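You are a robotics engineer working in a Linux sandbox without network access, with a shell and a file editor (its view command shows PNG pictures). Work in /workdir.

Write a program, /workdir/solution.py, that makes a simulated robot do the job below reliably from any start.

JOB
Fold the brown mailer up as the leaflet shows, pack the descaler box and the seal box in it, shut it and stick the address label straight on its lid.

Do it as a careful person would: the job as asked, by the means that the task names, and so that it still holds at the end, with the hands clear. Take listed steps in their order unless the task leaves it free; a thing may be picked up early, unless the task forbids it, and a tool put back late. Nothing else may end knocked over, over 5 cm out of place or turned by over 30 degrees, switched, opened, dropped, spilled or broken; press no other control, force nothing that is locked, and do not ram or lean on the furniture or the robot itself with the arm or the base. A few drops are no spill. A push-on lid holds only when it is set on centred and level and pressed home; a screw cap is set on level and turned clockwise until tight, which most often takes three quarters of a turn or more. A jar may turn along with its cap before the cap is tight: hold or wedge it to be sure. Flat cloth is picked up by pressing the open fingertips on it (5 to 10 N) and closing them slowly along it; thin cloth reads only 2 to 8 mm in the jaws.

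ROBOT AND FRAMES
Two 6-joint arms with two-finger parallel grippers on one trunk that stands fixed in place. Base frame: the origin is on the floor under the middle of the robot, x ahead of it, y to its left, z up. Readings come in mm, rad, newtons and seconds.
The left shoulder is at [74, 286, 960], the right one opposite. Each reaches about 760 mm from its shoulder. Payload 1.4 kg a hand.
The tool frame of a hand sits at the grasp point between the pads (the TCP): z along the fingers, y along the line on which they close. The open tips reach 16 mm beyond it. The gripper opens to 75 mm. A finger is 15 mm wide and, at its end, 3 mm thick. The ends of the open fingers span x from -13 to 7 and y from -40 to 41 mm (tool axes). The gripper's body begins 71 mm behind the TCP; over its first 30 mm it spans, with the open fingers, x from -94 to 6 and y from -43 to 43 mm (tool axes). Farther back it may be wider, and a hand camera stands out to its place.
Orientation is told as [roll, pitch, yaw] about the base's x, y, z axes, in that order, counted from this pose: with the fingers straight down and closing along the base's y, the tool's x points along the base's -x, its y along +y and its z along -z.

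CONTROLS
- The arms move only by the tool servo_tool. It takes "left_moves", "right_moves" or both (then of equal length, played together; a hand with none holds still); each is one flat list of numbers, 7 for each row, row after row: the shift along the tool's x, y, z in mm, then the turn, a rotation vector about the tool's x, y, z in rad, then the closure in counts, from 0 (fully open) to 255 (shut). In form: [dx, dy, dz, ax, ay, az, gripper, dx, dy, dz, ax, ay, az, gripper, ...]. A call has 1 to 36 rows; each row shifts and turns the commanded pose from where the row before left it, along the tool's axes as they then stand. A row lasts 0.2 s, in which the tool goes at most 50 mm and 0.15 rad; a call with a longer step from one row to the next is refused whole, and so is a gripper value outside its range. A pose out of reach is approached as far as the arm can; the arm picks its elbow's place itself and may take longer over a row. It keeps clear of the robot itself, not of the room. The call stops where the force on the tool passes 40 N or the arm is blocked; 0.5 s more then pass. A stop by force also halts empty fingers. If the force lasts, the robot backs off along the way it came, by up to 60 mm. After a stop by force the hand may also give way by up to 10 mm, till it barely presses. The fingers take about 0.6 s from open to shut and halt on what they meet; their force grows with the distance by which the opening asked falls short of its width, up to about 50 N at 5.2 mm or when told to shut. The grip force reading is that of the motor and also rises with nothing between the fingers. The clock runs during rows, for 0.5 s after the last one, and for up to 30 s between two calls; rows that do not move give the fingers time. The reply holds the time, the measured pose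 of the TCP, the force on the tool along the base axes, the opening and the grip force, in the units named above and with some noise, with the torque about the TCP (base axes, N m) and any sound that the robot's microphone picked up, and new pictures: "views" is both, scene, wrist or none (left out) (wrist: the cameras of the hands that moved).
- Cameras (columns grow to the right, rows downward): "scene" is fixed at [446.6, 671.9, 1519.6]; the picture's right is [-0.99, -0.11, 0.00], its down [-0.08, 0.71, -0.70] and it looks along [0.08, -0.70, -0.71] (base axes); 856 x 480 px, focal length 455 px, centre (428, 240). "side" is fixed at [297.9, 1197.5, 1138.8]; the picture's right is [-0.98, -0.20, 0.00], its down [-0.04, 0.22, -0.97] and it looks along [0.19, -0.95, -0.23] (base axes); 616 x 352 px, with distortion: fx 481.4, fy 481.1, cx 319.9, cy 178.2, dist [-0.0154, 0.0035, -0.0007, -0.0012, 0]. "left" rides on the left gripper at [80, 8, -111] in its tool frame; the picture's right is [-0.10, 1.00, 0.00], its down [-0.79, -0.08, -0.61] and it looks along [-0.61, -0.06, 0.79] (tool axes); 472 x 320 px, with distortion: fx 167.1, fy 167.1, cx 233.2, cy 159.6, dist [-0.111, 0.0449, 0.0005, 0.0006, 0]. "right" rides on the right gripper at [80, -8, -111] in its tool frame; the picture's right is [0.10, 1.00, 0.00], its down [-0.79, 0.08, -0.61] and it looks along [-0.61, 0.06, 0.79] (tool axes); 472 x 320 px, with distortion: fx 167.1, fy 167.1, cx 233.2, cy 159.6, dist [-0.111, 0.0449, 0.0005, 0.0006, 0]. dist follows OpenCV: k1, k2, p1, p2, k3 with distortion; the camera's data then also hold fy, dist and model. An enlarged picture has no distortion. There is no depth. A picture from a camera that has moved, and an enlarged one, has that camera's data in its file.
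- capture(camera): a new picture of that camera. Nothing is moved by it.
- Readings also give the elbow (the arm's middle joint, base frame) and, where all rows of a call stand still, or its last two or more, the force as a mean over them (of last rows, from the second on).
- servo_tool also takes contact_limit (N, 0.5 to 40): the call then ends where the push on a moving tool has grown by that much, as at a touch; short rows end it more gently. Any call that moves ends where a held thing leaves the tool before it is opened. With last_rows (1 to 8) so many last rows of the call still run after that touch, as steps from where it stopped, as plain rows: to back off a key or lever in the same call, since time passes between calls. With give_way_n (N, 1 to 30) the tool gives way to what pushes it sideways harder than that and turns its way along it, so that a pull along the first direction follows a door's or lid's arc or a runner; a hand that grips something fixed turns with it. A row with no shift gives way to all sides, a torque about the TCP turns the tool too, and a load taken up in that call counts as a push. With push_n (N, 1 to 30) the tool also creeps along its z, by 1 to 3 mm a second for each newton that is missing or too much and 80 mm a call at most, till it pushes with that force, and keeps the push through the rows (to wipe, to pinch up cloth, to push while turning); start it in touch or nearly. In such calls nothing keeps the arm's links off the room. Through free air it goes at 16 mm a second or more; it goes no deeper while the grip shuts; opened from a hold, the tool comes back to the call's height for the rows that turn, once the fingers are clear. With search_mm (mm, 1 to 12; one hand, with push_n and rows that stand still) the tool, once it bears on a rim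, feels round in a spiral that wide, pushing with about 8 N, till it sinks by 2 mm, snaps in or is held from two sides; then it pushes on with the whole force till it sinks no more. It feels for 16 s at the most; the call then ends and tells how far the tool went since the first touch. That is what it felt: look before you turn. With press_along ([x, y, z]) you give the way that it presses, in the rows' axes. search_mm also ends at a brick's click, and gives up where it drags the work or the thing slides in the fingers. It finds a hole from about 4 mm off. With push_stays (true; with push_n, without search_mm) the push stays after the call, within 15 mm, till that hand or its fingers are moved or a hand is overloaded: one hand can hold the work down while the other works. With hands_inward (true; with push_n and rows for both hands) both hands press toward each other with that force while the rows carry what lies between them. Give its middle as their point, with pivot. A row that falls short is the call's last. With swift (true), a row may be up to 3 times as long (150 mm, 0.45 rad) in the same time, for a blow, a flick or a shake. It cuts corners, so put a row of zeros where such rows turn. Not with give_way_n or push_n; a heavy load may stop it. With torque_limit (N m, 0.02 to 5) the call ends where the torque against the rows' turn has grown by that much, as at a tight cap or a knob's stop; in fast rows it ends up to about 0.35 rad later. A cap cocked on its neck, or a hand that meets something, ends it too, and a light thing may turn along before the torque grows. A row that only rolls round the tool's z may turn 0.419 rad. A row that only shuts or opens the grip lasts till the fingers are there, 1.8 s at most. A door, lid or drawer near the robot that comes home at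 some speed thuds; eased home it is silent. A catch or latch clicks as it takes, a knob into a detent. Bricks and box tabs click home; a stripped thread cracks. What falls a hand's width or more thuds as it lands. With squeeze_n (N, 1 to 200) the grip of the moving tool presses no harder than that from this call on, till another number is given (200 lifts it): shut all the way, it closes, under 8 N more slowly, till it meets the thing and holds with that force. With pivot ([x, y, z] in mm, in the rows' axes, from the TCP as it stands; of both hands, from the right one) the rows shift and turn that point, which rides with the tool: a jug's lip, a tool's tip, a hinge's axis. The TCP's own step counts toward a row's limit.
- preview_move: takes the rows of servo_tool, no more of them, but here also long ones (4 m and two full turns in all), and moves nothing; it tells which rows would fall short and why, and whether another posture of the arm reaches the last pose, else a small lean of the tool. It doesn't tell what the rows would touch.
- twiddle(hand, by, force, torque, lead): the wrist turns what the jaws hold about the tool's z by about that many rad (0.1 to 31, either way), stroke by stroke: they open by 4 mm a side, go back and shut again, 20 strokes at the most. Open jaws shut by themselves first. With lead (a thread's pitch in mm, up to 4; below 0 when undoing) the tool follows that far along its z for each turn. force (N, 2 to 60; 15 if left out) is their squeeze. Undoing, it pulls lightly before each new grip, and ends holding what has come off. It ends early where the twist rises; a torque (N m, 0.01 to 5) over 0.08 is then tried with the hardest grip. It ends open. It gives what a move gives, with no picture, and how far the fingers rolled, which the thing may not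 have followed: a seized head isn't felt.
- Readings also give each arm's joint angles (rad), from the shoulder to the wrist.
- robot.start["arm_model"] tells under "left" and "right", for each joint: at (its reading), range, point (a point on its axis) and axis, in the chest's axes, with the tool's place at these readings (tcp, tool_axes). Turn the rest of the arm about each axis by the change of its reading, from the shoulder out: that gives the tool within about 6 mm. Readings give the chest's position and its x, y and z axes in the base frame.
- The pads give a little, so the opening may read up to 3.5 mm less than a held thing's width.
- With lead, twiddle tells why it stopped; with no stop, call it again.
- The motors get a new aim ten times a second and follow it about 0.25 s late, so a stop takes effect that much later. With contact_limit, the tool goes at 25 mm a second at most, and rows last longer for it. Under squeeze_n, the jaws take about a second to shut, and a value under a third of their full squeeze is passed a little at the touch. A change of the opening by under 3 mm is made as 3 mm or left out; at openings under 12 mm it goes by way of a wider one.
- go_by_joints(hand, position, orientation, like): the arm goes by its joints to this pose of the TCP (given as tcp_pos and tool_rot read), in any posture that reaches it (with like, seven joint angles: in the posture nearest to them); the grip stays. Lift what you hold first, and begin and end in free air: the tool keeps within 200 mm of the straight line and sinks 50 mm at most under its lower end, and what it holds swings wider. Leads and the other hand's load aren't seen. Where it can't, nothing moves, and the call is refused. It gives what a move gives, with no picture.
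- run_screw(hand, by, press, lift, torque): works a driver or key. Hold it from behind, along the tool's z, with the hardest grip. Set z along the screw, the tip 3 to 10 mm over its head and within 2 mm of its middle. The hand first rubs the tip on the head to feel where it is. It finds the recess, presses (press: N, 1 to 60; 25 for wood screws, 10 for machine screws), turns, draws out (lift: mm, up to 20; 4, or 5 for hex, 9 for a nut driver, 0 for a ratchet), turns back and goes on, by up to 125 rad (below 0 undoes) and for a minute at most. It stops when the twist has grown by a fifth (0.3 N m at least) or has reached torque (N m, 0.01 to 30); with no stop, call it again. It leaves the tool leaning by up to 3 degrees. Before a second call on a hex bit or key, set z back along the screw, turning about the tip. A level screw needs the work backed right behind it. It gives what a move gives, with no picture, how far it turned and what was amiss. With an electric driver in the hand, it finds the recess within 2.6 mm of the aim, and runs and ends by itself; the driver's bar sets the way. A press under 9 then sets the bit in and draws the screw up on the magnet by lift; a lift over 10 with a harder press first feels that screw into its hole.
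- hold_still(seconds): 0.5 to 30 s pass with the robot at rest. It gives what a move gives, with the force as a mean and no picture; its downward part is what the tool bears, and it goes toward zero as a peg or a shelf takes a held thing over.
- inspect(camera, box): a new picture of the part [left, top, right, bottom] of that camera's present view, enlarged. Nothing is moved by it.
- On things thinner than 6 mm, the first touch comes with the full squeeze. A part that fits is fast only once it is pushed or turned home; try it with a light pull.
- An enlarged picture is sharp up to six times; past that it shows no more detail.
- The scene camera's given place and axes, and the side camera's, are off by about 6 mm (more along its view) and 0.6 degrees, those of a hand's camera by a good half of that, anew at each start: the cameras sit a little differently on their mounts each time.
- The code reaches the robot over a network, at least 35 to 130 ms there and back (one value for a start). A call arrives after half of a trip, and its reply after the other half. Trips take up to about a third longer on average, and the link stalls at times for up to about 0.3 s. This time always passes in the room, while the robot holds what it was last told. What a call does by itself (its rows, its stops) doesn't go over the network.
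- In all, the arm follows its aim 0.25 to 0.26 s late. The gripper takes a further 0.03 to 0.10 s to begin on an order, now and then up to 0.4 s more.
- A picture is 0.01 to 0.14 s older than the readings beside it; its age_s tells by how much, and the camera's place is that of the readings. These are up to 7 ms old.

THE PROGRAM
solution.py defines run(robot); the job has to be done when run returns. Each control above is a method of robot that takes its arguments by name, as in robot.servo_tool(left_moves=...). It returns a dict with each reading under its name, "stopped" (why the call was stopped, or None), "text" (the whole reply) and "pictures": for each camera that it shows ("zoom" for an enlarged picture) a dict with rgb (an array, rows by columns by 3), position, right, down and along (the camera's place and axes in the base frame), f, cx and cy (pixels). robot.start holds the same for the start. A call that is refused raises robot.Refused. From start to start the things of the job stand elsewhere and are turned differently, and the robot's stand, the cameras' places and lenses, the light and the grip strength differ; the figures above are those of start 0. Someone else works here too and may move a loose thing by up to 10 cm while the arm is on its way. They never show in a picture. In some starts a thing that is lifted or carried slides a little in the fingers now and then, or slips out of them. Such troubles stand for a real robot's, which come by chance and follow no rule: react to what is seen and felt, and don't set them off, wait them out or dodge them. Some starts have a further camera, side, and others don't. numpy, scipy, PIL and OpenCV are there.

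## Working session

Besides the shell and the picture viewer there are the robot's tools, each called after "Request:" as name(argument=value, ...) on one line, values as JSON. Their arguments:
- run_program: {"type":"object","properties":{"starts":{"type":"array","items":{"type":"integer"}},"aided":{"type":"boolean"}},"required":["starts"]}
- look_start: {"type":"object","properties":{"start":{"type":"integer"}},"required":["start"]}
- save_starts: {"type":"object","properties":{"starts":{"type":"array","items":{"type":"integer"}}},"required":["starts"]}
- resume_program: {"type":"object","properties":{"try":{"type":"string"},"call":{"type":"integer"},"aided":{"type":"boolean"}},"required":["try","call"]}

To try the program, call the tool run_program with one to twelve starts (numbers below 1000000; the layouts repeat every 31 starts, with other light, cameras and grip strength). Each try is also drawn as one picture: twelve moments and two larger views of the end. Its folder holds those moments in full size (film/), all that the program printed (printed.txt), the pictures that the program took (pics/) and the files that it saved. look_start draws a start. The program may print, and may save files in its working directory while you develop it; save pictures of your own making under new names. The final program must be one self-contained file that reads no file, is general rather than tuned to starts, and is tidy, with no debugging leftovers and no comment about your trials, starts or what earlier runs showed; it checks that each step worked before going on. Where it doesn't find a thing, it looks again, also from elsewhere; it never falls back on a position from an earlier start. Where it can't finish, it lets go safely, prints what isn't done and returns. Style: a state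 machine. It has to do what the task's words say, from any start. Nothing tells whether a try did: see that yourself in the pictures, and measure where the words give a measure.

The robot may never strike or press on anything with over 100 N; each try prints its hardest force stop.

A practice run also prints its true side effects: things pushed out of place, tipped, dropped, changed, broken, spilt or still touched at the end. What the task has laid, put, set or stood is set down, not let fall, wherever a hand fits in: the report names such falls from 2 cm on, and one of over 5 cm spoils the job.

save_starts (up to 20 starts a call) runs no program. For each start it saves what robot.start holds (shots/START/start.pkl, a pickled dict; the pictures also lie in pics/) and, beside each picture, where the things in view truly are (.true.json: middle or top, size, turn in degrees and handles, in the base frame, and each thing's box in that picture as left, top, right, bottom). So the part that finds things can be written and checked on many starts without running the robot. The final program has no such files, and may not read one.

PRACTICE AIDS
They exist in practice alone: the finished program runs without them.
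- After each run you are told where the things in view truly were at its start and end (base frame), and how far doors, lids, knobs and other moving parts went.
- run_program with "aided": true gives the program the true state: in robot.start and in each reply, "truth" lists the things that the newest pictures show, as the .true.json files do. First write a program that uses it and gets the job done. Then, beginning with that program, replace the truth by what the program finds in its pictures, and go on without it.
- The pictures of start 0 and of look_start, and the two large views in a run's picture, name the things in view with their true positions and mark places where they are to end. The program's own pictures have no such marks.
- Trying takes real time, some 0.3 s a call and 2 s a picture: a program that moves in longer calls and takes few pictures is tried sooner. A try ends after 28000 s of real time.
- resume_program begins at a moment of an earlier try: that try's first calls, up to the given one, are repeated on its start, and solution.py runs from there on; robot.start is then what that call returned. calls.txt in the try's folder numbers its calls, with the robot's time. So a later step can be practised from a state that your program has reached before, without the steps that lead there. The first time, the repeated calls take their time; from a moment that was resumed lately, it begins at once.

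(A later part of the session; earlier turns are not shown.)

```bash
cd /workdir && cat src/folding.py
```

```text
from skills import *

# ---------------------------------------------------------------- folding and shutting the mailer

TURNING_SPOT = vec(395, 280, TABLE)
WALL_SPOT = Frame(410, 235, 10)
HOLD_DOWN = 15.0
PALM = vec(6, 0, -67)
EAR_KNOTS = (-36, 40, 100, 150)
EAR_STROKES = {  # where a right ear is touched; at each knot, the fingers' lean along u and v and where their flat side faces
    "back": ((141, 96), ((-54, 20, 276), (-47, 25, 268), (-46, 42, 233), (-54, 55, 214))),
    "front": ((136, -98), ((-46, 3, 249), (-46, 12, 249), (-46, 45, 249), (-62, 30, 249))),
}
ROLL = (  # the inner and the outer fingertip, and the force, each outward and upward
    ((180, 88), (207, 72), (0, 0)), ((150, 105), (187, 77), (-1, 0)), ((105, 120), (150, 73), (-1.5, 0)),
    ((63, 108), (116, 55), (-2, -1.5)), ((45, 85), (99, 40), (-2, -3)), ((42, 64), (99, 38), (-1, -2.5)),
    ((48, 40), (99, 30), (-1, -2)), ((54, 20), (99, 20), (-1, -2)), ((56, 8), (99, 9), (-1, -2)))


class Folding(Skills):
    def find_blank(self):
        self.park("left", "right")
        place, score = find_blank(self.eyes.scene_view().camera)
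        if score < 0.45:
            raise Trouble("the flat mailer was not found")
        self.mailer = Mailer(place)

    def slide_blank(self, target):
        self.pin("left", self.mailer.place(0, 0, CARD), tool_axes(-Z, -X), force=6)
        self.drag("left", target)
        self.lift_off("left")

    def turn_blank(self, yaw, spot, way):
        """The right hand pins the middle of the floor and the left one pushes a spot of the blank's edge round it."""
        hands, place = self.hands, self.mailer.place
        outward = unit((place.origin - SHOULDER["right"]) * [1, 1, 0])
        self.pin("right", place(0, 0, CARD), tool_axes(1.1 * outward - Z, np.cross(outward, Z)), force=6)

        def on_edge(frame, off=0.0, force=0.0):
            point, push = frame(spot - off * way), frame.axes @ way
            away = (point - SHOULDER["left"]) * [1, 1, 0]
            axes = tool_axes(unit(away) * np.clip((np.linalg.norm(away) - 380) / 350, 0, 1) - Z, -away)
            goal = touching(point, axes, -Z, force=3)
            return goal.shifted(-push * (push @ axes @ (touching(point, axes, push).at - goal.at)), force=goal.force + force * push)

        self.pin("left", on_edge(place, 10).point, on_edge(place, 10).axes, force=3)
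        frames = [Frame(*place.origin[:2], angle) for angle in np.linspace(place.yaw, yaw, 2 + int(abs(yaw - place.yaw) / 8))]
        hands.move(speed=80, left=[on_edge(frame, force=3) for frame in frames])
        hands.settle("left", pressed=[Z], within=3)
        self.show("turned", "left", "right")
        self.lift_off("left")
        self.lift_off("right")
        self.mailer.place = frames[-1]

    def place_blank(self):
        if self.mailer.place.yaw < -60:
            self.turn_blank(-48, vec(-205, 57, 0), -V)
            self.look(drift=20)
        self.turn_blank(WALL_SPOT.yaw, vec(83, 265, 0), -U)
        self.look(drift=20)
        self.park("right")
        self.slide_blank(WALL_SPOT.origin)
        self.look(drift=20)

    def wall_pusher(self, panel, across, radius, lean, gap=0.0):
        """The goals in which a fingertip pushes a wall over; its lean and its distance from the crease go by the angle."""
        def pushing(angle, force=0.0, off=0.0):
            spot = across, PANELS[panel][2][1] * (HALF_DEPTH + radius(angle))
            goal = self.pushing(panel, spot, self.mailer.place.axes @ lean(angle), angle, gap, off, -Z if gap else None)
            return goal.but(force=force * unit(goal.force)) if force else goal

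        return pushing

    def crush(self, rest, **forces):
        """Presses a folded-over wall down till the left fingertip has sunk to a share of its height."""
        arm, heights = self.hands["left"], []
        for share in (0.55, 0.8, 0.95) + (1,) * 13:
            self.hands.press(dwell=2, **{**forces, "left": share * forces["left"]})
            heights.append(arm.point(arm.goal.at)[2] - TABLE - CARD)
            self.show(f"press {share} {self.mailer.place.local(arm.point(arm.goal.at)).round()}", *forces)
            if heights[-1] < rest * heights[0]:
                break

    def raise_back_wall(self):
        hands, place = self.hands, self.mailer.place
        self.swing("left", Goal(place(0, FLAP_EDGE, 90), place.axes @ leaning(0, -5, -U), OPEN))
        self.pin("right", place(0, 2, CARD), place.axes @ leaning(36, 28, -U), force=11)
        hands.move(right=hands["right"].goal.but(force=place.axes @ vec(0, 1.5, -11)))
        self.scoop("left", "back", (0, FLAP_EDGE), place.axes @ leaning(0, -5, -U), 44, 4.5, curl=0.04)
        self.mailer.angles.update(lid=12)
        self.look({"flap": 10, "lid": 15, "back": 5})
        place = self.mailer.place

        def wedge(radius, degrees, askew, lean, force=(0, 0, 0)):
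            along, up = polar(degrees)
            return Goal(place(0, HALF_DEPTH + radius * along, radius * up), place.axes @ about(Z, askew) @ leaning(0, -lean, -U), force=place.axes @ force)

        hands.move(left=[wedge(280, 30, 20, 20), wedge(265, 6, 25, 42), wedge(255, 2, 25, 45), wedge(205, 3, 22, 50),
                         wedge(185, 20, 18, 52), wedge(165, 48, 10, 55)])
        hands.move(speed=100, left=[wedge(110, 38, 5, 58), wedge(82, 12, 0, 58)])
        hands.settle("left", within=2)
        hands.move(speed=60, left=[wedge(70, 3, 0, 58, (0, 0, -1)), wedge(50, 3, 0, 58, (0, -2, -1))])
        pushing = self.wall_pusher("back", 0, lambda angle: np.interp(angle, (100, 130), (52, 60)),
                                   lambda angle: leaning(0, -np.interp(angle, (110, 135, 150), (58, 46, 22)), -U))
        for angle, force in ((20, 4), (45, 4), (75, 4), (100, 5), (120, 7), (135, 9)):
            hands.track("left", [pushing(angle, force)])
            self.show(f"push {angle}", "left")
        hands.press(left=place.axes @ vec(0, -2.5, -9))
        self.lift_off("right", place.axes @ vec(-20, -130, 70))
        self.park("right")
        self.show("unpinned", "left")
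        hands.move(left=hands["left"].goal.but(axes=pushing(150).axes))
        self.crush(0.47, left=place.axes @ vec(0, -7.5, -30))
        hands.move(speed=100, left=[pushing(150, 10), pushing(135, 3)] + [pushing(angle, off=2) for angle in (115, 90, 70)])
        self.lift_off("left", place.axes @ vec(0, 75, 0))
        self.mailer.angles.update({"back": 90, "lid": -10, "left back ear": -36, "right back ear": -36})
        self.mailer.place = place.moved(*-25 * place.axes[:2, 1], 0)
        self.look({"back": 15, "lid": 15, "flap": 10}, 15)

    def raise_front_wall(self):
        hands, place = self.hands, self.mailer.place
        axes, flap = place.axes, self.mailer.poses()["flap"][0]
        grip = self.mailer.gripping("flap", (0, 268), 0.5 * U, 50)
        self.swing("left", grip.shifted(75 * flap[:, 1]))
        hands.settle("left", within=2)
        hands.move(left=grip)
        self.close_on("left", grip, squeeze=25)
        shift = vec(0, 295 - place.origin[1], 0)
        self.mailer.place = place = place.moved(*shift[:2], 0)
        down = grip.shifted(shift, gap=0)
        hands.move(speed=80, left=[grip.shifted(10 * Z, gap=0), down.turned(place(-120, 0, 0), about(axes[:, 1], -10)).shifted(6 * Z)])
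        hands.settle("left", within=3)
        self.show("lifted", "left")

        def wedge(v):
            return touching(place(-24, v, 1), axes @ leaning(8, 58, -U), -Z, OPEN)

        self.swing("right", wedge(-145).shifted(70 * Z))
        hands.move(right=wedge(-142).shifted(2 * Z))
        hands.settle("right", within=2)
        hands.move(speed=60, right=wedge(-108).but(force=axes @ vec(0, 1, -1)))
        self.show("under", "right")
        hands.move(speed=60, left=down)
        hands["left"].holding = False
        hands.move(dwell=3, left=down.but(gap=50))
        hands.move(left=down.shifted(70 * flap[:, 1], gap=50))
        self.look({"front": 10, "back": 5, "lid": 5}, 15)
        place = self.mailer.place
        self.pin("left", place(28, 13, CARD), place.axes @ leaning(0, 4, -U), force=18, above=150)
        self.show("pinned", "left", "right")

        lifting = self.wall_pusher("front", -24, lambda angle: 50, lambda angle: leaning(np.interp(angle, (40, 120), (8, 32)), 58, -U), OPEN)
        for angle in (25, 45, 65, 85, 102):
            hands.track("right", [lifting(angle, 3.6 + angle / 60)])
            self.show(f"lift {angle}", "right")
        pushing = self.wall_pusher("front", -24, lambda angle: 53,
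                                   lambda angle: leaning(np.interp(angle, (40, 120), (8, 32)), np.interp(angle, (70, 130), (58, 45)), -U))
        back = -45 * pushing(50).axes[:, 2]
        hands["right"].trim = np.zeros(6)
        hands.move(right=[lifting(75, 2), lifting(50, off=3), lifting(50, off=3).shifted(back)])
        hands.move(dwell=2, right=pushing(50, off=3).shifted(back))
        hands.move(right=pushing(50, off=6))
        hands.settle("right", within=2)
        self.show("again", "right")
        for angle, force in ((70, 2), (90, 4), (110, 5.5), (130, 6.5), (140, 9)):
            hands.track("right", [pushing(angle, force)])
            self.show(f"push {angle}", "right")
        hands.press(right=place.axes @ vec(0, 2, -9))
        self.lift_off("left", 60 * Z)
        pressing = self.wall_pusher("front", 52, lambda angle: 57, lambda angle: leaning(0, 0, -U))
        hands.move(left=pressing(137, off=10))
        hands.settle("left", within=1.5)
        hands.move(speed=60, left=pressing(139).but(force=-5 * Z))
        self.crush(0.62, left=place.axes @ vec(0, 5, -25), right=place.axes @ vec(0, 2, -9))
        hands.move(speed=100, left=[pressing(150, 6), pressing(135, off=10)], right=[pushing(150), pushing(136).but(force=place.axes @ vec(0, 1, -5))])
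        hands.move(left=pressing(135, off=10).shifted(120 * Z + 30 * place.axes[:, 1]))
        hands.move(speed=80, right=[pushing(angle, off=2) for angle in (130, 110, 90, 75)])
        self.lift_off("right", place.axes @ vec(-20, -30, 90))
        self.mailer.angles.update({"front": 88, "left front ear": -28, "right front ear": -28})
        self.mailer.place = place.moved(*20 * place.axes[:2, 1], 0)
        self.look({"front": 15, "back": 10, "lid": 10}, 15)

    def close_on(self, side, goal, least=1.2, squeeze=40):
        self.hands.move(dwell=5, options={"squeeze_n": squeeze}, **{side: goal.but(gap=0)})
        if self.hands[side].gap < least:
            raise Trouble(f"the {side} hand closed on nothing")
        self.hands[side].holding = True

    def grip_wall(self, side, panel, spot, skew):
        """Takes a standing wall between the fingers, which come down along it."""
        hands, goal = self.hands, self.mailer.gripping(panel, spot, skew, 36)
        up = self.mailer.poses()[panel][0] @ PANELS[panel][2]
        self.swing(side, goal.shifted(85 * up))
        hands.move(speed=100, **{side: goal.shifted(48 * up)})
        hands.settle(side, within=1.5)
        hands.move(speed=80, **{side: goal})
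        hands.settle(side, within=1.5)
        self.close_on(side, goal)

    def bend(self, side, panel, degrees):
        """Folds the panel that a hand holds to an angle."""
        goal, (_, hinge, outward, _) = self.hands[side].goal, PANELS[panel]
        centre, crease = self.mailer.point(panel, *hinge), self.mailer.poses()[panel][0] @ np.cross(outward, Z)
        self.hands.move(speed=60, **{side: [goal.turned(centre, about(crease, (degrees - self.mailer.angles[panel]) * t)) for t in (0.5, 1)]})
        self.mailer.angles[panel] = degrees

    def carry(self, side, target, press=HOLD_DOWN, helped=False):
        """The hand that holds the mailer lifts it a little and sets it down in another place; the other may go along."""
        hands, place = self.hands, self.mailer.place
        goals = {side: hands[side].goal.but(force=(0, 0, 0))}
        if helped:
            goals[OTHER[side]] = hands[OTHER[side]].goal
        shift, turn = target.origin - place.origin, target.yaw - place.yaw
        places = [place.moved(*shift[:2] * t, turn * t).raised(5) for t in np.linspace(0, 1, 2 + int(abs(turn) / 15))]
        self.mailer.place = target
        hands.move(speed=100, turn=30, **{hand: [goal.carried(place, there) for there in places] for hand, goal in goals.items()})
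        hands.settle(side, within=1.5)
        goals[side] = goals[side].but(force=-press * Z)
        hands.move(speed=40, **{hand: goal.carried(place, target) for hand, goal in goals.items()})
        self.show("set down", side)

    def fold_ear(self, side, wall, most=150):
        """Sweeps an ear round with the closed fingertips, so far that it springs back to about square."""
        hands, s, ear = self.hands, SIGN[side], f"{side} {wall} ear"
        (u, v), leans = EAR_STROKES[wall]

        def pushing(angle, off=0.0):
            along_u, along_v, facing = (np.interp(angle, EAR_KNOTS, values) for values in zip(*leans))
            axes = self.mailer.place.axes @ leaning(s * along_u, along_v, vec(*polar(facing), 0) * [s, 1, 1])
            return self.pushing(ear, (s * u, v - (angle - 60) / 20 * (wall == "back")), axes, angle, off=off)

        self.follow()
        start = self.mailer.angles[ear]
        ready = pushing(start, 14)
        self.swing(side, ready.shifted(-70 * ready.axes[:, 2] + 15 * Z))
        hands.move(speed=100, **{side: ready.shifted(-35 * ready.axes[:, 2])})
        hands.settle(side, within=2)
        hands.move(speed=100, **{side: ready})
        self.show("ready", side)
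        for angles in np.array_split(np.linspace(start, most, 14), 5):
            self.follow()
            hands.move(speed=70, **{side: [pushing(angle) for angle in angles]})
            hands[side].correct(gain=0.5)
            self.show(f"ear {angles[-1]:.0f}", side)
        hands.settle(side, within=1.5, tries=2)
        self.show("most", side)
        hands.move(speed=80, **{side: [pushing(angle, 2) for angle in (most - 15, 105, 85)]})
        self.lift_off(side, -70 * hands[side].goal.axes[:, 2])
        self.mailer.angles[ear] = 0.54 * most

    def raise_side(self, side, target=None):
        """Scoops up a side's inner wall, grips it, and draws the outer wall up by it while the mailer slides to the target."""
        hands, holder, s = self.hands, OTHER[side], SIGN[side]
        self.follow()
        down, place, skew, inner = hands[holder].goal, self.mailer.place, 0.65 * V, f"{side} inner"

        def folded(outer, rolled):
            return self.mailer.folded({f"{side} outer": outer, f"{side} rim": rolled / 2, inner: rolled / 2})

        outward, axes = s * place.axes[:, 0], folded(8, 54).gripping(inner, (0, 0), skew).axes

        def on_edge(angle, gap, off=0.0):
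            along, up = polar(angle)
            force = min(1.6, angle / 15) * (along * Z - up * outward) - 1.5 * along * (along * outward + up * Z)
            return Goal(place(s * (164 + (66 + off) * along), -8, 14 - 4 * up + 66 * up), axes, gap,
                        vec(0, np.sign(axes[:, 1] @ outward) * gap / 2, 6), 0 * Z if off else force)

        self.swing(side, on_edge(0, 60, 14).shifted(60 * Z))
        rolled = self.mailer.angles[f"{holder} outer"] > 45
        lifted = place.raised(8, vec(-s * (HALF_WIDTH if rolled else SIDE_EDGE), 0, 0), about(V, -(2.2 if rolled else 1.5) * s))
        hands.move(speed=80, **{side: on_edge(0, 60, 14), holder: down.carried(place, lifted, force=Z)})
        hands.settle(side, within=2)
        self.show("beside", side, holder)
        hands.move(speed=40, **{side: [on_edge(0, 60), on_edge(14, 60)]})
        self.show("on edge", side, holder)
        hands.move(speed=60, **{side: on_edge(30, 60), holder: down})
        for angle, gap in ((30, 60), (45, 50), (60, 40), (68, 30)):
            hands.track(side, [on_edge(angle, gap)])
            self.show(f"scooped {angle}", side, holder)

        def pulling(outer, rolled, gap=0.0, force=0.0):
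            state = folded(outer, rolled)
            return state.gripping(inner, (214 * s, -8), skew, gap).but(force=force * state.poses()[f"{side} outer"][0][:, 2])

        self.follow()
        hands.track(side, [pulling(5, 57, 26)])
        hands.settle(side, within=2)
        self.show("round", side)
        self.close_on(side, pulling(5, 57))
        self.show("gripped", side)
        hands[side].trim = np.zeros(6)
        hands.move(speed=60, **{side: [pulling(20, 48, force=1.5), pulling(35, 38, force=2)]})
        self.show("pulled", side, holder)
        if target:
            self.carry(holder, target, helped=True)
            self.show("carried", side, holder)
        for outer, rolled in ((55, 25), (75, 12), (88, 2), (96, -4)):
            self.follow()
            hands.move(speed=60, **{side: pulling(outer, rolled, force=1.5 + outer / 60)})
            turn = folded(outer, rolled).poses()[f"{side} outer"][0]
            hands[side].correct([turn[:, 0], turn[:, 1]], gain=0.6)
            self.show(f"outer {outer}", side, holder)
        hands[side].trim = np.zeros(6)
        hands.move(speed=80, **{side: [pulling(75, 12, force=1), pulling(55, 25)]})
        hands[side].holding = False
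        hands.move(dwell=2, **{side: pulling(55, 25, 40)})
        hands.move(**{side: pulling(55, 25, 40).shifted(50 * Z)})
        self.mailer = folded(48, 22)

    def stand_back_wall(self, side):
        """Draws the back wall quite upright by its folded ear, which would else hold the side's rim up."""
        hands, place = self.hands, self.mailer.place
        grip = Goal(place(SIGN[side] * 99, 24, 36), place.axes @ leaning(0, 45, -V), 36)
        self.swing(side, grip.shifted(70 * Z))
        hands.move(**{side: grip.shifted(38 * Z)})
        hands.settle(side, within=2)
        hands.move(speed=80, **{side: grip})
        hands.settle(side, within=2, tries=2)
        self.close_on(side, grip, -np.inf, 12)
        self.show("ear", side)
        hands.move(speed=40, dwell=2, **{side: grip.shifted(place.axes @ vec(-2 * SIGN[side], -8, -8), gap=0, force=place.axes @ vec(0, -0.5, -2.5))})
        self.show("stood", side)
        self.let_go(side, 30, 75 * Z)
        self.mailer.angles["back"] = 90

    def straddling(self, side, inner, outer, force=(0, 0)):
        """The goal with the fingers across a side wall; each tip, and the force, is given outward and upward."""
        s, place = SIGN[side], self.mailer.place
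        span = np.subtract(outer, inner)
        along, lean = (np.interp(inner[1], (8, 60), values) for values in ((11, 4), (36, 33)))
        axes = place.axes @ about(V, s * np.degrees(np.arctan2(-span[1], span[0]))) @ leaning(0, lean, -V)
        gap = np.linalg.norm(span)
        at = TIP - Y * gap / 2 * np.sign(axes[:, 1] @ place.axes[:, 0] * s)
        return Goal(place(s * inner[0], along, inner[1]), axes, gap, at, place.axes @ vec(s * force[0], 0, force[1]))

    def roll_side(self, side):
        """One finger holds the outer wall up while the other rolls the inner wall over and down, and then draws it home."""
        hands, outward = self.hands, SIGN[side] * self.mailer.place.axes[:, 0]
        hands.heard = ""
        start = self.straddling(side, (205, 80), (232, 67))
        self.swing(side, start.shifted(60 * Z))
        hands.move(**{side: start})
        hands.settle(side, within=2)
        for inner, outer, force in ROLL:
            hands.track(side, [self.straddling(side, inner, outer, force)], pressed=[outward] if outer[0] < 100 else ())
            self.show(f"roll {inner}", side)
        hands.settle(side, pressed=[outward], within=1.5, tries=2)
        self.show("low", side)
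        for inner in (65, 74, 82):
            hands.move(speed=40, dwell=1, options={"squeeze_n": 30}, **{side: self.straddling(side, (inner, 8), (99, 8 + (99 - inner) / 20), (-1, -1))})
            self.show(f"close {inner}", side)
        self.seat_tabs(side)
        self.mailer.angles.update({f"{side} {part}": 90 for part in ("outer", "rim", "inner", "front ear", "back ear")})

    def seat_tabs(self, side):
        """A hard pinch at the wall's foot brings the tabs over their slots; a light one keeps them there while the palm presses the rim."""
        hands, arm, s = self.hands, self.hands[side], SIGN[side]
        pinch = self.straddling(side, (94, 8), (95, 8)).but(gap=0)
        for attempt in range(4):
            hands.move(speed=60, dwell=5, options={"squeeze_n": 35}, **{side: pinch.but(force=attempt * Z)})
            place = self.mailer.place
            self.mailer.place = place = place.moved(*(place.local(arm.point())[0] - s * 95.3) * place.axes[:2, 0], 0)
            self.note_hold(*self.held[:2])
            self.show(f"pinched {place.local(arm.point()).round()}", side, OTHER[side])
            arm.trim = np.zeros(6)
            palm = Goal(place(s * 95.3, -48, WALL + 5), place.axes @ leaning(0, 46, -V), 0, PALM)
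            for force in (0, 8, 14, 20):
                if hands.heard.count("click") >= 2:
                    return self.let_go(side, 30, 60 * Z)
                hands.move(speed=80, dwell=3, options={"squeeze_n": 4}, **{side: palm.but(force=-force * Z)})
                self.show(f"palm {force} {place.local(arm.point()).round()}", side)
            if hands.heard.count("click") >= 2:
                return self.let_go(side, 30, 60 * Z)
            pinch = Goal(place(s * 95.3, 11, 9), place.axes @ leaning(0, 36, -V))
            hands.move(speed=80, **{side: [palm, pinch]})
        raise Trouble(f"the {side} tabs did not click")

    def hold_side(self, side):
        """Takes a rolled wall between the fingers and presses it on the table."""
        hands, place, s = self.hands, self.mailer.place, SIGN[side]
        grip = Goal(place(s * 95, -10, 25), place.axes @ leaning(0, 36, -V), 34)
        self.swing(side, grip.shifted(58 * Z))
        hands.settle(side, within=1.5)
        hands.move(speed=80, **{side: grip})
        hands.settle(side, within=1.5)
        self.close_on(side, grip, 6)
        self.note_hold(side, vec(s * 95, 0, 0))

    def let_go(self, side, gap=36, way=70 * Z):
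        arm = self.hands[side]
        free = Goal(*arm.pose(), 0, np.zeros(3))
        arm.trim, arm.holding = np.zeros(6), False
        self.hands.move(speed=80, **{side: free})
        self.hands.move(dwell=2, **{side: free.but(gap=gap)})
        self.hands.move(**{side: free.shifted(way, gap=gap)})

    def crease(self, side, holding, states, rest):
        """Takes a free panel between the fingers, bends it through the states, and lets it go where it rests."""
        hands, grip = self.hands, holding(self.mailer, 0.0).but(gap=40, force=(0, 0, 0))
        self.swing(side, grip.shifted(-75 * grip.axes[:, 2]))
        hands.move(**{side: grip.shifted(-40 * grip.axes[:, 2])})
        hands.settle(side, within=2)
        hands.move(speed=80, **{side: grip})
        hands.settle(side, within=2, tries=2)
        self.close_on(side, grip)
        self.show("gripped", side)
        for share, state in enumerate(states, 1):
            hands.track(side, [holding(self.mailer.folded(state), share / len(states))])
            self.show(f"bend {list(state.values())}", side, OTHER[side])
        hands[side].trim = np.zeros(6)
        half = {name: (rest[name] + states[-1][name]) / 2 for name in rest}
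        hands.move(speed=80, **{side: [holding(self.mailer.folded(state), share).but(force=(0, 0, 0)) for state, share in ((half, 0.8), (rest, 0.6))]})
        self.mailer.angles.update(rest)
        self.let_go(side, 34, -70 * hands[side].goal.axes[:, 2])

    def crease_wing(self, side):
        s, wing = SIGN[side], f"{side} wing"

        def holding(state, share):
            return state.gripping(wing, (s * 131, 207), -0.7 * V, flat_side=-V)

        self.follow()
        self.crease(side, holding, [{wing: angle} for angle in (30, 60, 88, 110)], {wing: 55})

    def pinch_wing(self, side, most=168.0):
        """One finger sweeps a creased wing over while the other goes behind the lid; closing folds it nearly flat."""
        hands, s, wing, radius = self.hands, SIGN[side], f"{side} wing", 42
        start = self.mailer.angles[wing]

        def pinching(angle, off=0.0):
            lid = self.mailer.poses()["lid"][0]
            gap = radius * polar(max(angle, 90))[1] + np.interp(angle, (105, 145, most), (16, 3, 0))
            goal = self.pushing(wing, (s * (WING_HINGE + radius), 207), lid @ tool_axes(-s * U - 0.58 * V, s * U), angle, gap, off, lid[:, 2])
            return goal.but(force=np.interp(angle, (start, 110, 125, most), (0, 1.2, 1.2, 0.4)) * np.linalg.norm(goal.force) * -s * lid[:, 0])

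        self.follow()
        ready = pinching(start, 14)
        self.swing(side, ready.shifted(-70 * ready.axes[:, 2]))
        hands.move(**{side: ready.shifted(-30 * ready.axes[:, 2])})
        hands.settle(side, within=2)
        hands.move(speed=80, **{side: [ready, pinching(start)]})
        for angle in (start + 14, start + 28, 98, 112, 126, 140, 154):
            self.follow()
            hands.track(side, [pinching(angle)])
            self.show(f"sweep {angle:.0f}", side, OTHER[side])
        self.follow()
        hands.move(dwell=3, **{side: pinching(most)})
        self.show(f"pinched {hands[side].gap}", side, OTHER[side])
        hands[side].trim = np.zeros(6)
        clear = pinching(most).held_at(np.zeros(3)).shifted(26 * self.mailer.poses()["lid"][0][:, 2], gap=OPEN, force=(0, 0, 0))
        hands.move(speed=80, **{side: [pinching(145), pinching(125), clear]})
        hands.move(**{side: clear.shifted(-110 * clear.axes[:, 2])})
        self.mailer.angles[wing] = 0.54 * most

    def lean_lid(self):
        """The underside of the fingers bears on the lid's top edge and draws it forward, so that the wings enter."""
        hands, place = self.hands, self.mailer.place

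        def bearing(angle, off=0.0):
            state, axes = self.mailer.folded({"lid": angle}), place.axes @ leaning(0, max(48, angle), -V)
            lid = state.poses()["lid"][0]
            return Goal(state.point("lid", 0, FLAP_HINGE + 1.5, 0) - off * axes[:, 0], axes, 40, vec(7, 0, -2),
                        0 * Z if off else 1.3 * lid[:, 2] - 2.5 * lid[:, 1])

        start = self.mailer.angles["lid"]
        self.swing("left", bearing(start, 50))
        hands.move(left=bearing(start, 12))
        hands.settle("left", within=2)
        for angles in np.array_split(np.linspace(start, 56, 12), 4):
            hands.move(speed=60, left=[bearing(angle) for angle in angles])
            self.show(f"lean {angles[-1]:.0f}", "left")
        hands.move(speed=80, left=[bearing(45).but(force=(0, 0, 0)), bearing(30, 5), bearing(25, 50)])
        self.mailer.angles["lid"] = 30

    def tuck_lid(self):
        """With the right hand behind the box, one left finger folds the flap in while the other leads the lid down."""
        hands, place = self.hands, self.mailer.place
        self.pin("right", place(50, HALF_DEPTH + 13, 0), place.axes @ leaning(-40, -7, vec(*polar(280), 0)), force=10)
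        self.show("backstop", "right")

        def straddling(lid, flap, lean, slack=0.0, back=0.0, down=0.0, off=0.0):
            state, axes = self.mailer.folded({"lid": lid, "flap": flap}), place.axes @ about(U, lean) @ leaning(18, 0, -U)
            backward = np.sign(axes[:, 1] @ place.axes[:, 1])
            spot, inward = state.point("flap", 22, FLAP_HINGE + 45, -off), state.poses()["lid"][0][:, 2]
            gap = min(OPEN, slack + backward * (state.point("lid", 0, FLAP_HINGE, 0) - spot) @ inward / (axes[:, 1] @ inward))
            return Goal(spot, axes, gap, TIP + vec(7, -backward * gap / 2, 0), place.axes @ vec(0, back, -down))

        def pressing(lid, lean, gap, force):
            state, axes = self.mailer.folded({"lid": lid}), place.axes @ about(U, lean) @ leaning(18, 0, -U)
            return Goal(state.point("lid", 22, FLAP_HINGE - 42, 0), axes, gap, TIP + vec(7, gap / 2 * np.sign(axes[:, 1] @ place.axes[:, 1]), 0), -force * Z)

        lid, flap = self.mailer.angles["lid"], self.mailer.angles["flap"]
        ready = straddling(lid, flap, 8, OPEN, off=8)
        self.swing("left", ready.shifted(40 * Z))
        hands.move(left=ready)
        hands.settle("left", within=2)
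        for state in ((lid + 9, flap + 10, 4, OPEN, 0.3, 0.7), (42, 78, 0, 20, 1.3, 1.6), (46, 92, 3, 10, 2.2, 2), (48, 106, 10, 5, 2.8, 2), (50, 118, 18, 3, 3, 1.8),
                      (58, 118, 26, 2, 2.4, 1.8), (66, 116, 33, 2, 2, 1.8)):
            hands.track("left", [straddling(*state)], speed=40)
            self.show(f"tuck {state[0]:.0f} {state[1]:.0f}", "left", "right")
        for state in ((69, 15, 52, 2), (72, 10, OPEN, 2), (82, 10, OPEN, 2.5), (90, 10, OPEN, 3), (90, 10, OPEN, 6), (90, 10, OPEN, 10)):
            hands.move(speed=40, dwell=1, left=pressing(*state))
            self.show(f"pressed {state}", "left")
        self.lift_off("left", 110 * Z)
        self.lift_off("right")
        self.mailer.angles.update(lid=90, flap=90)

    def crease_flap(self, side):
        def holding(state, share):
            goal = state.gripping("flap", (0, 288), -SIGN[side] * np.tan(np.radians(62 - 10 * share)) * U)
            return goal.but(force=-2 * state.poses()["lid"][0][:, 2])

        self.follow()
        states = [{"lid": lid, "flap": flap} for lid, flap in ((-18, 35), (-32, 70), (-40, 96), (-44, 116))]
        self.crease(side, holding, states, {"lid": -15, "flap": 55})
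```

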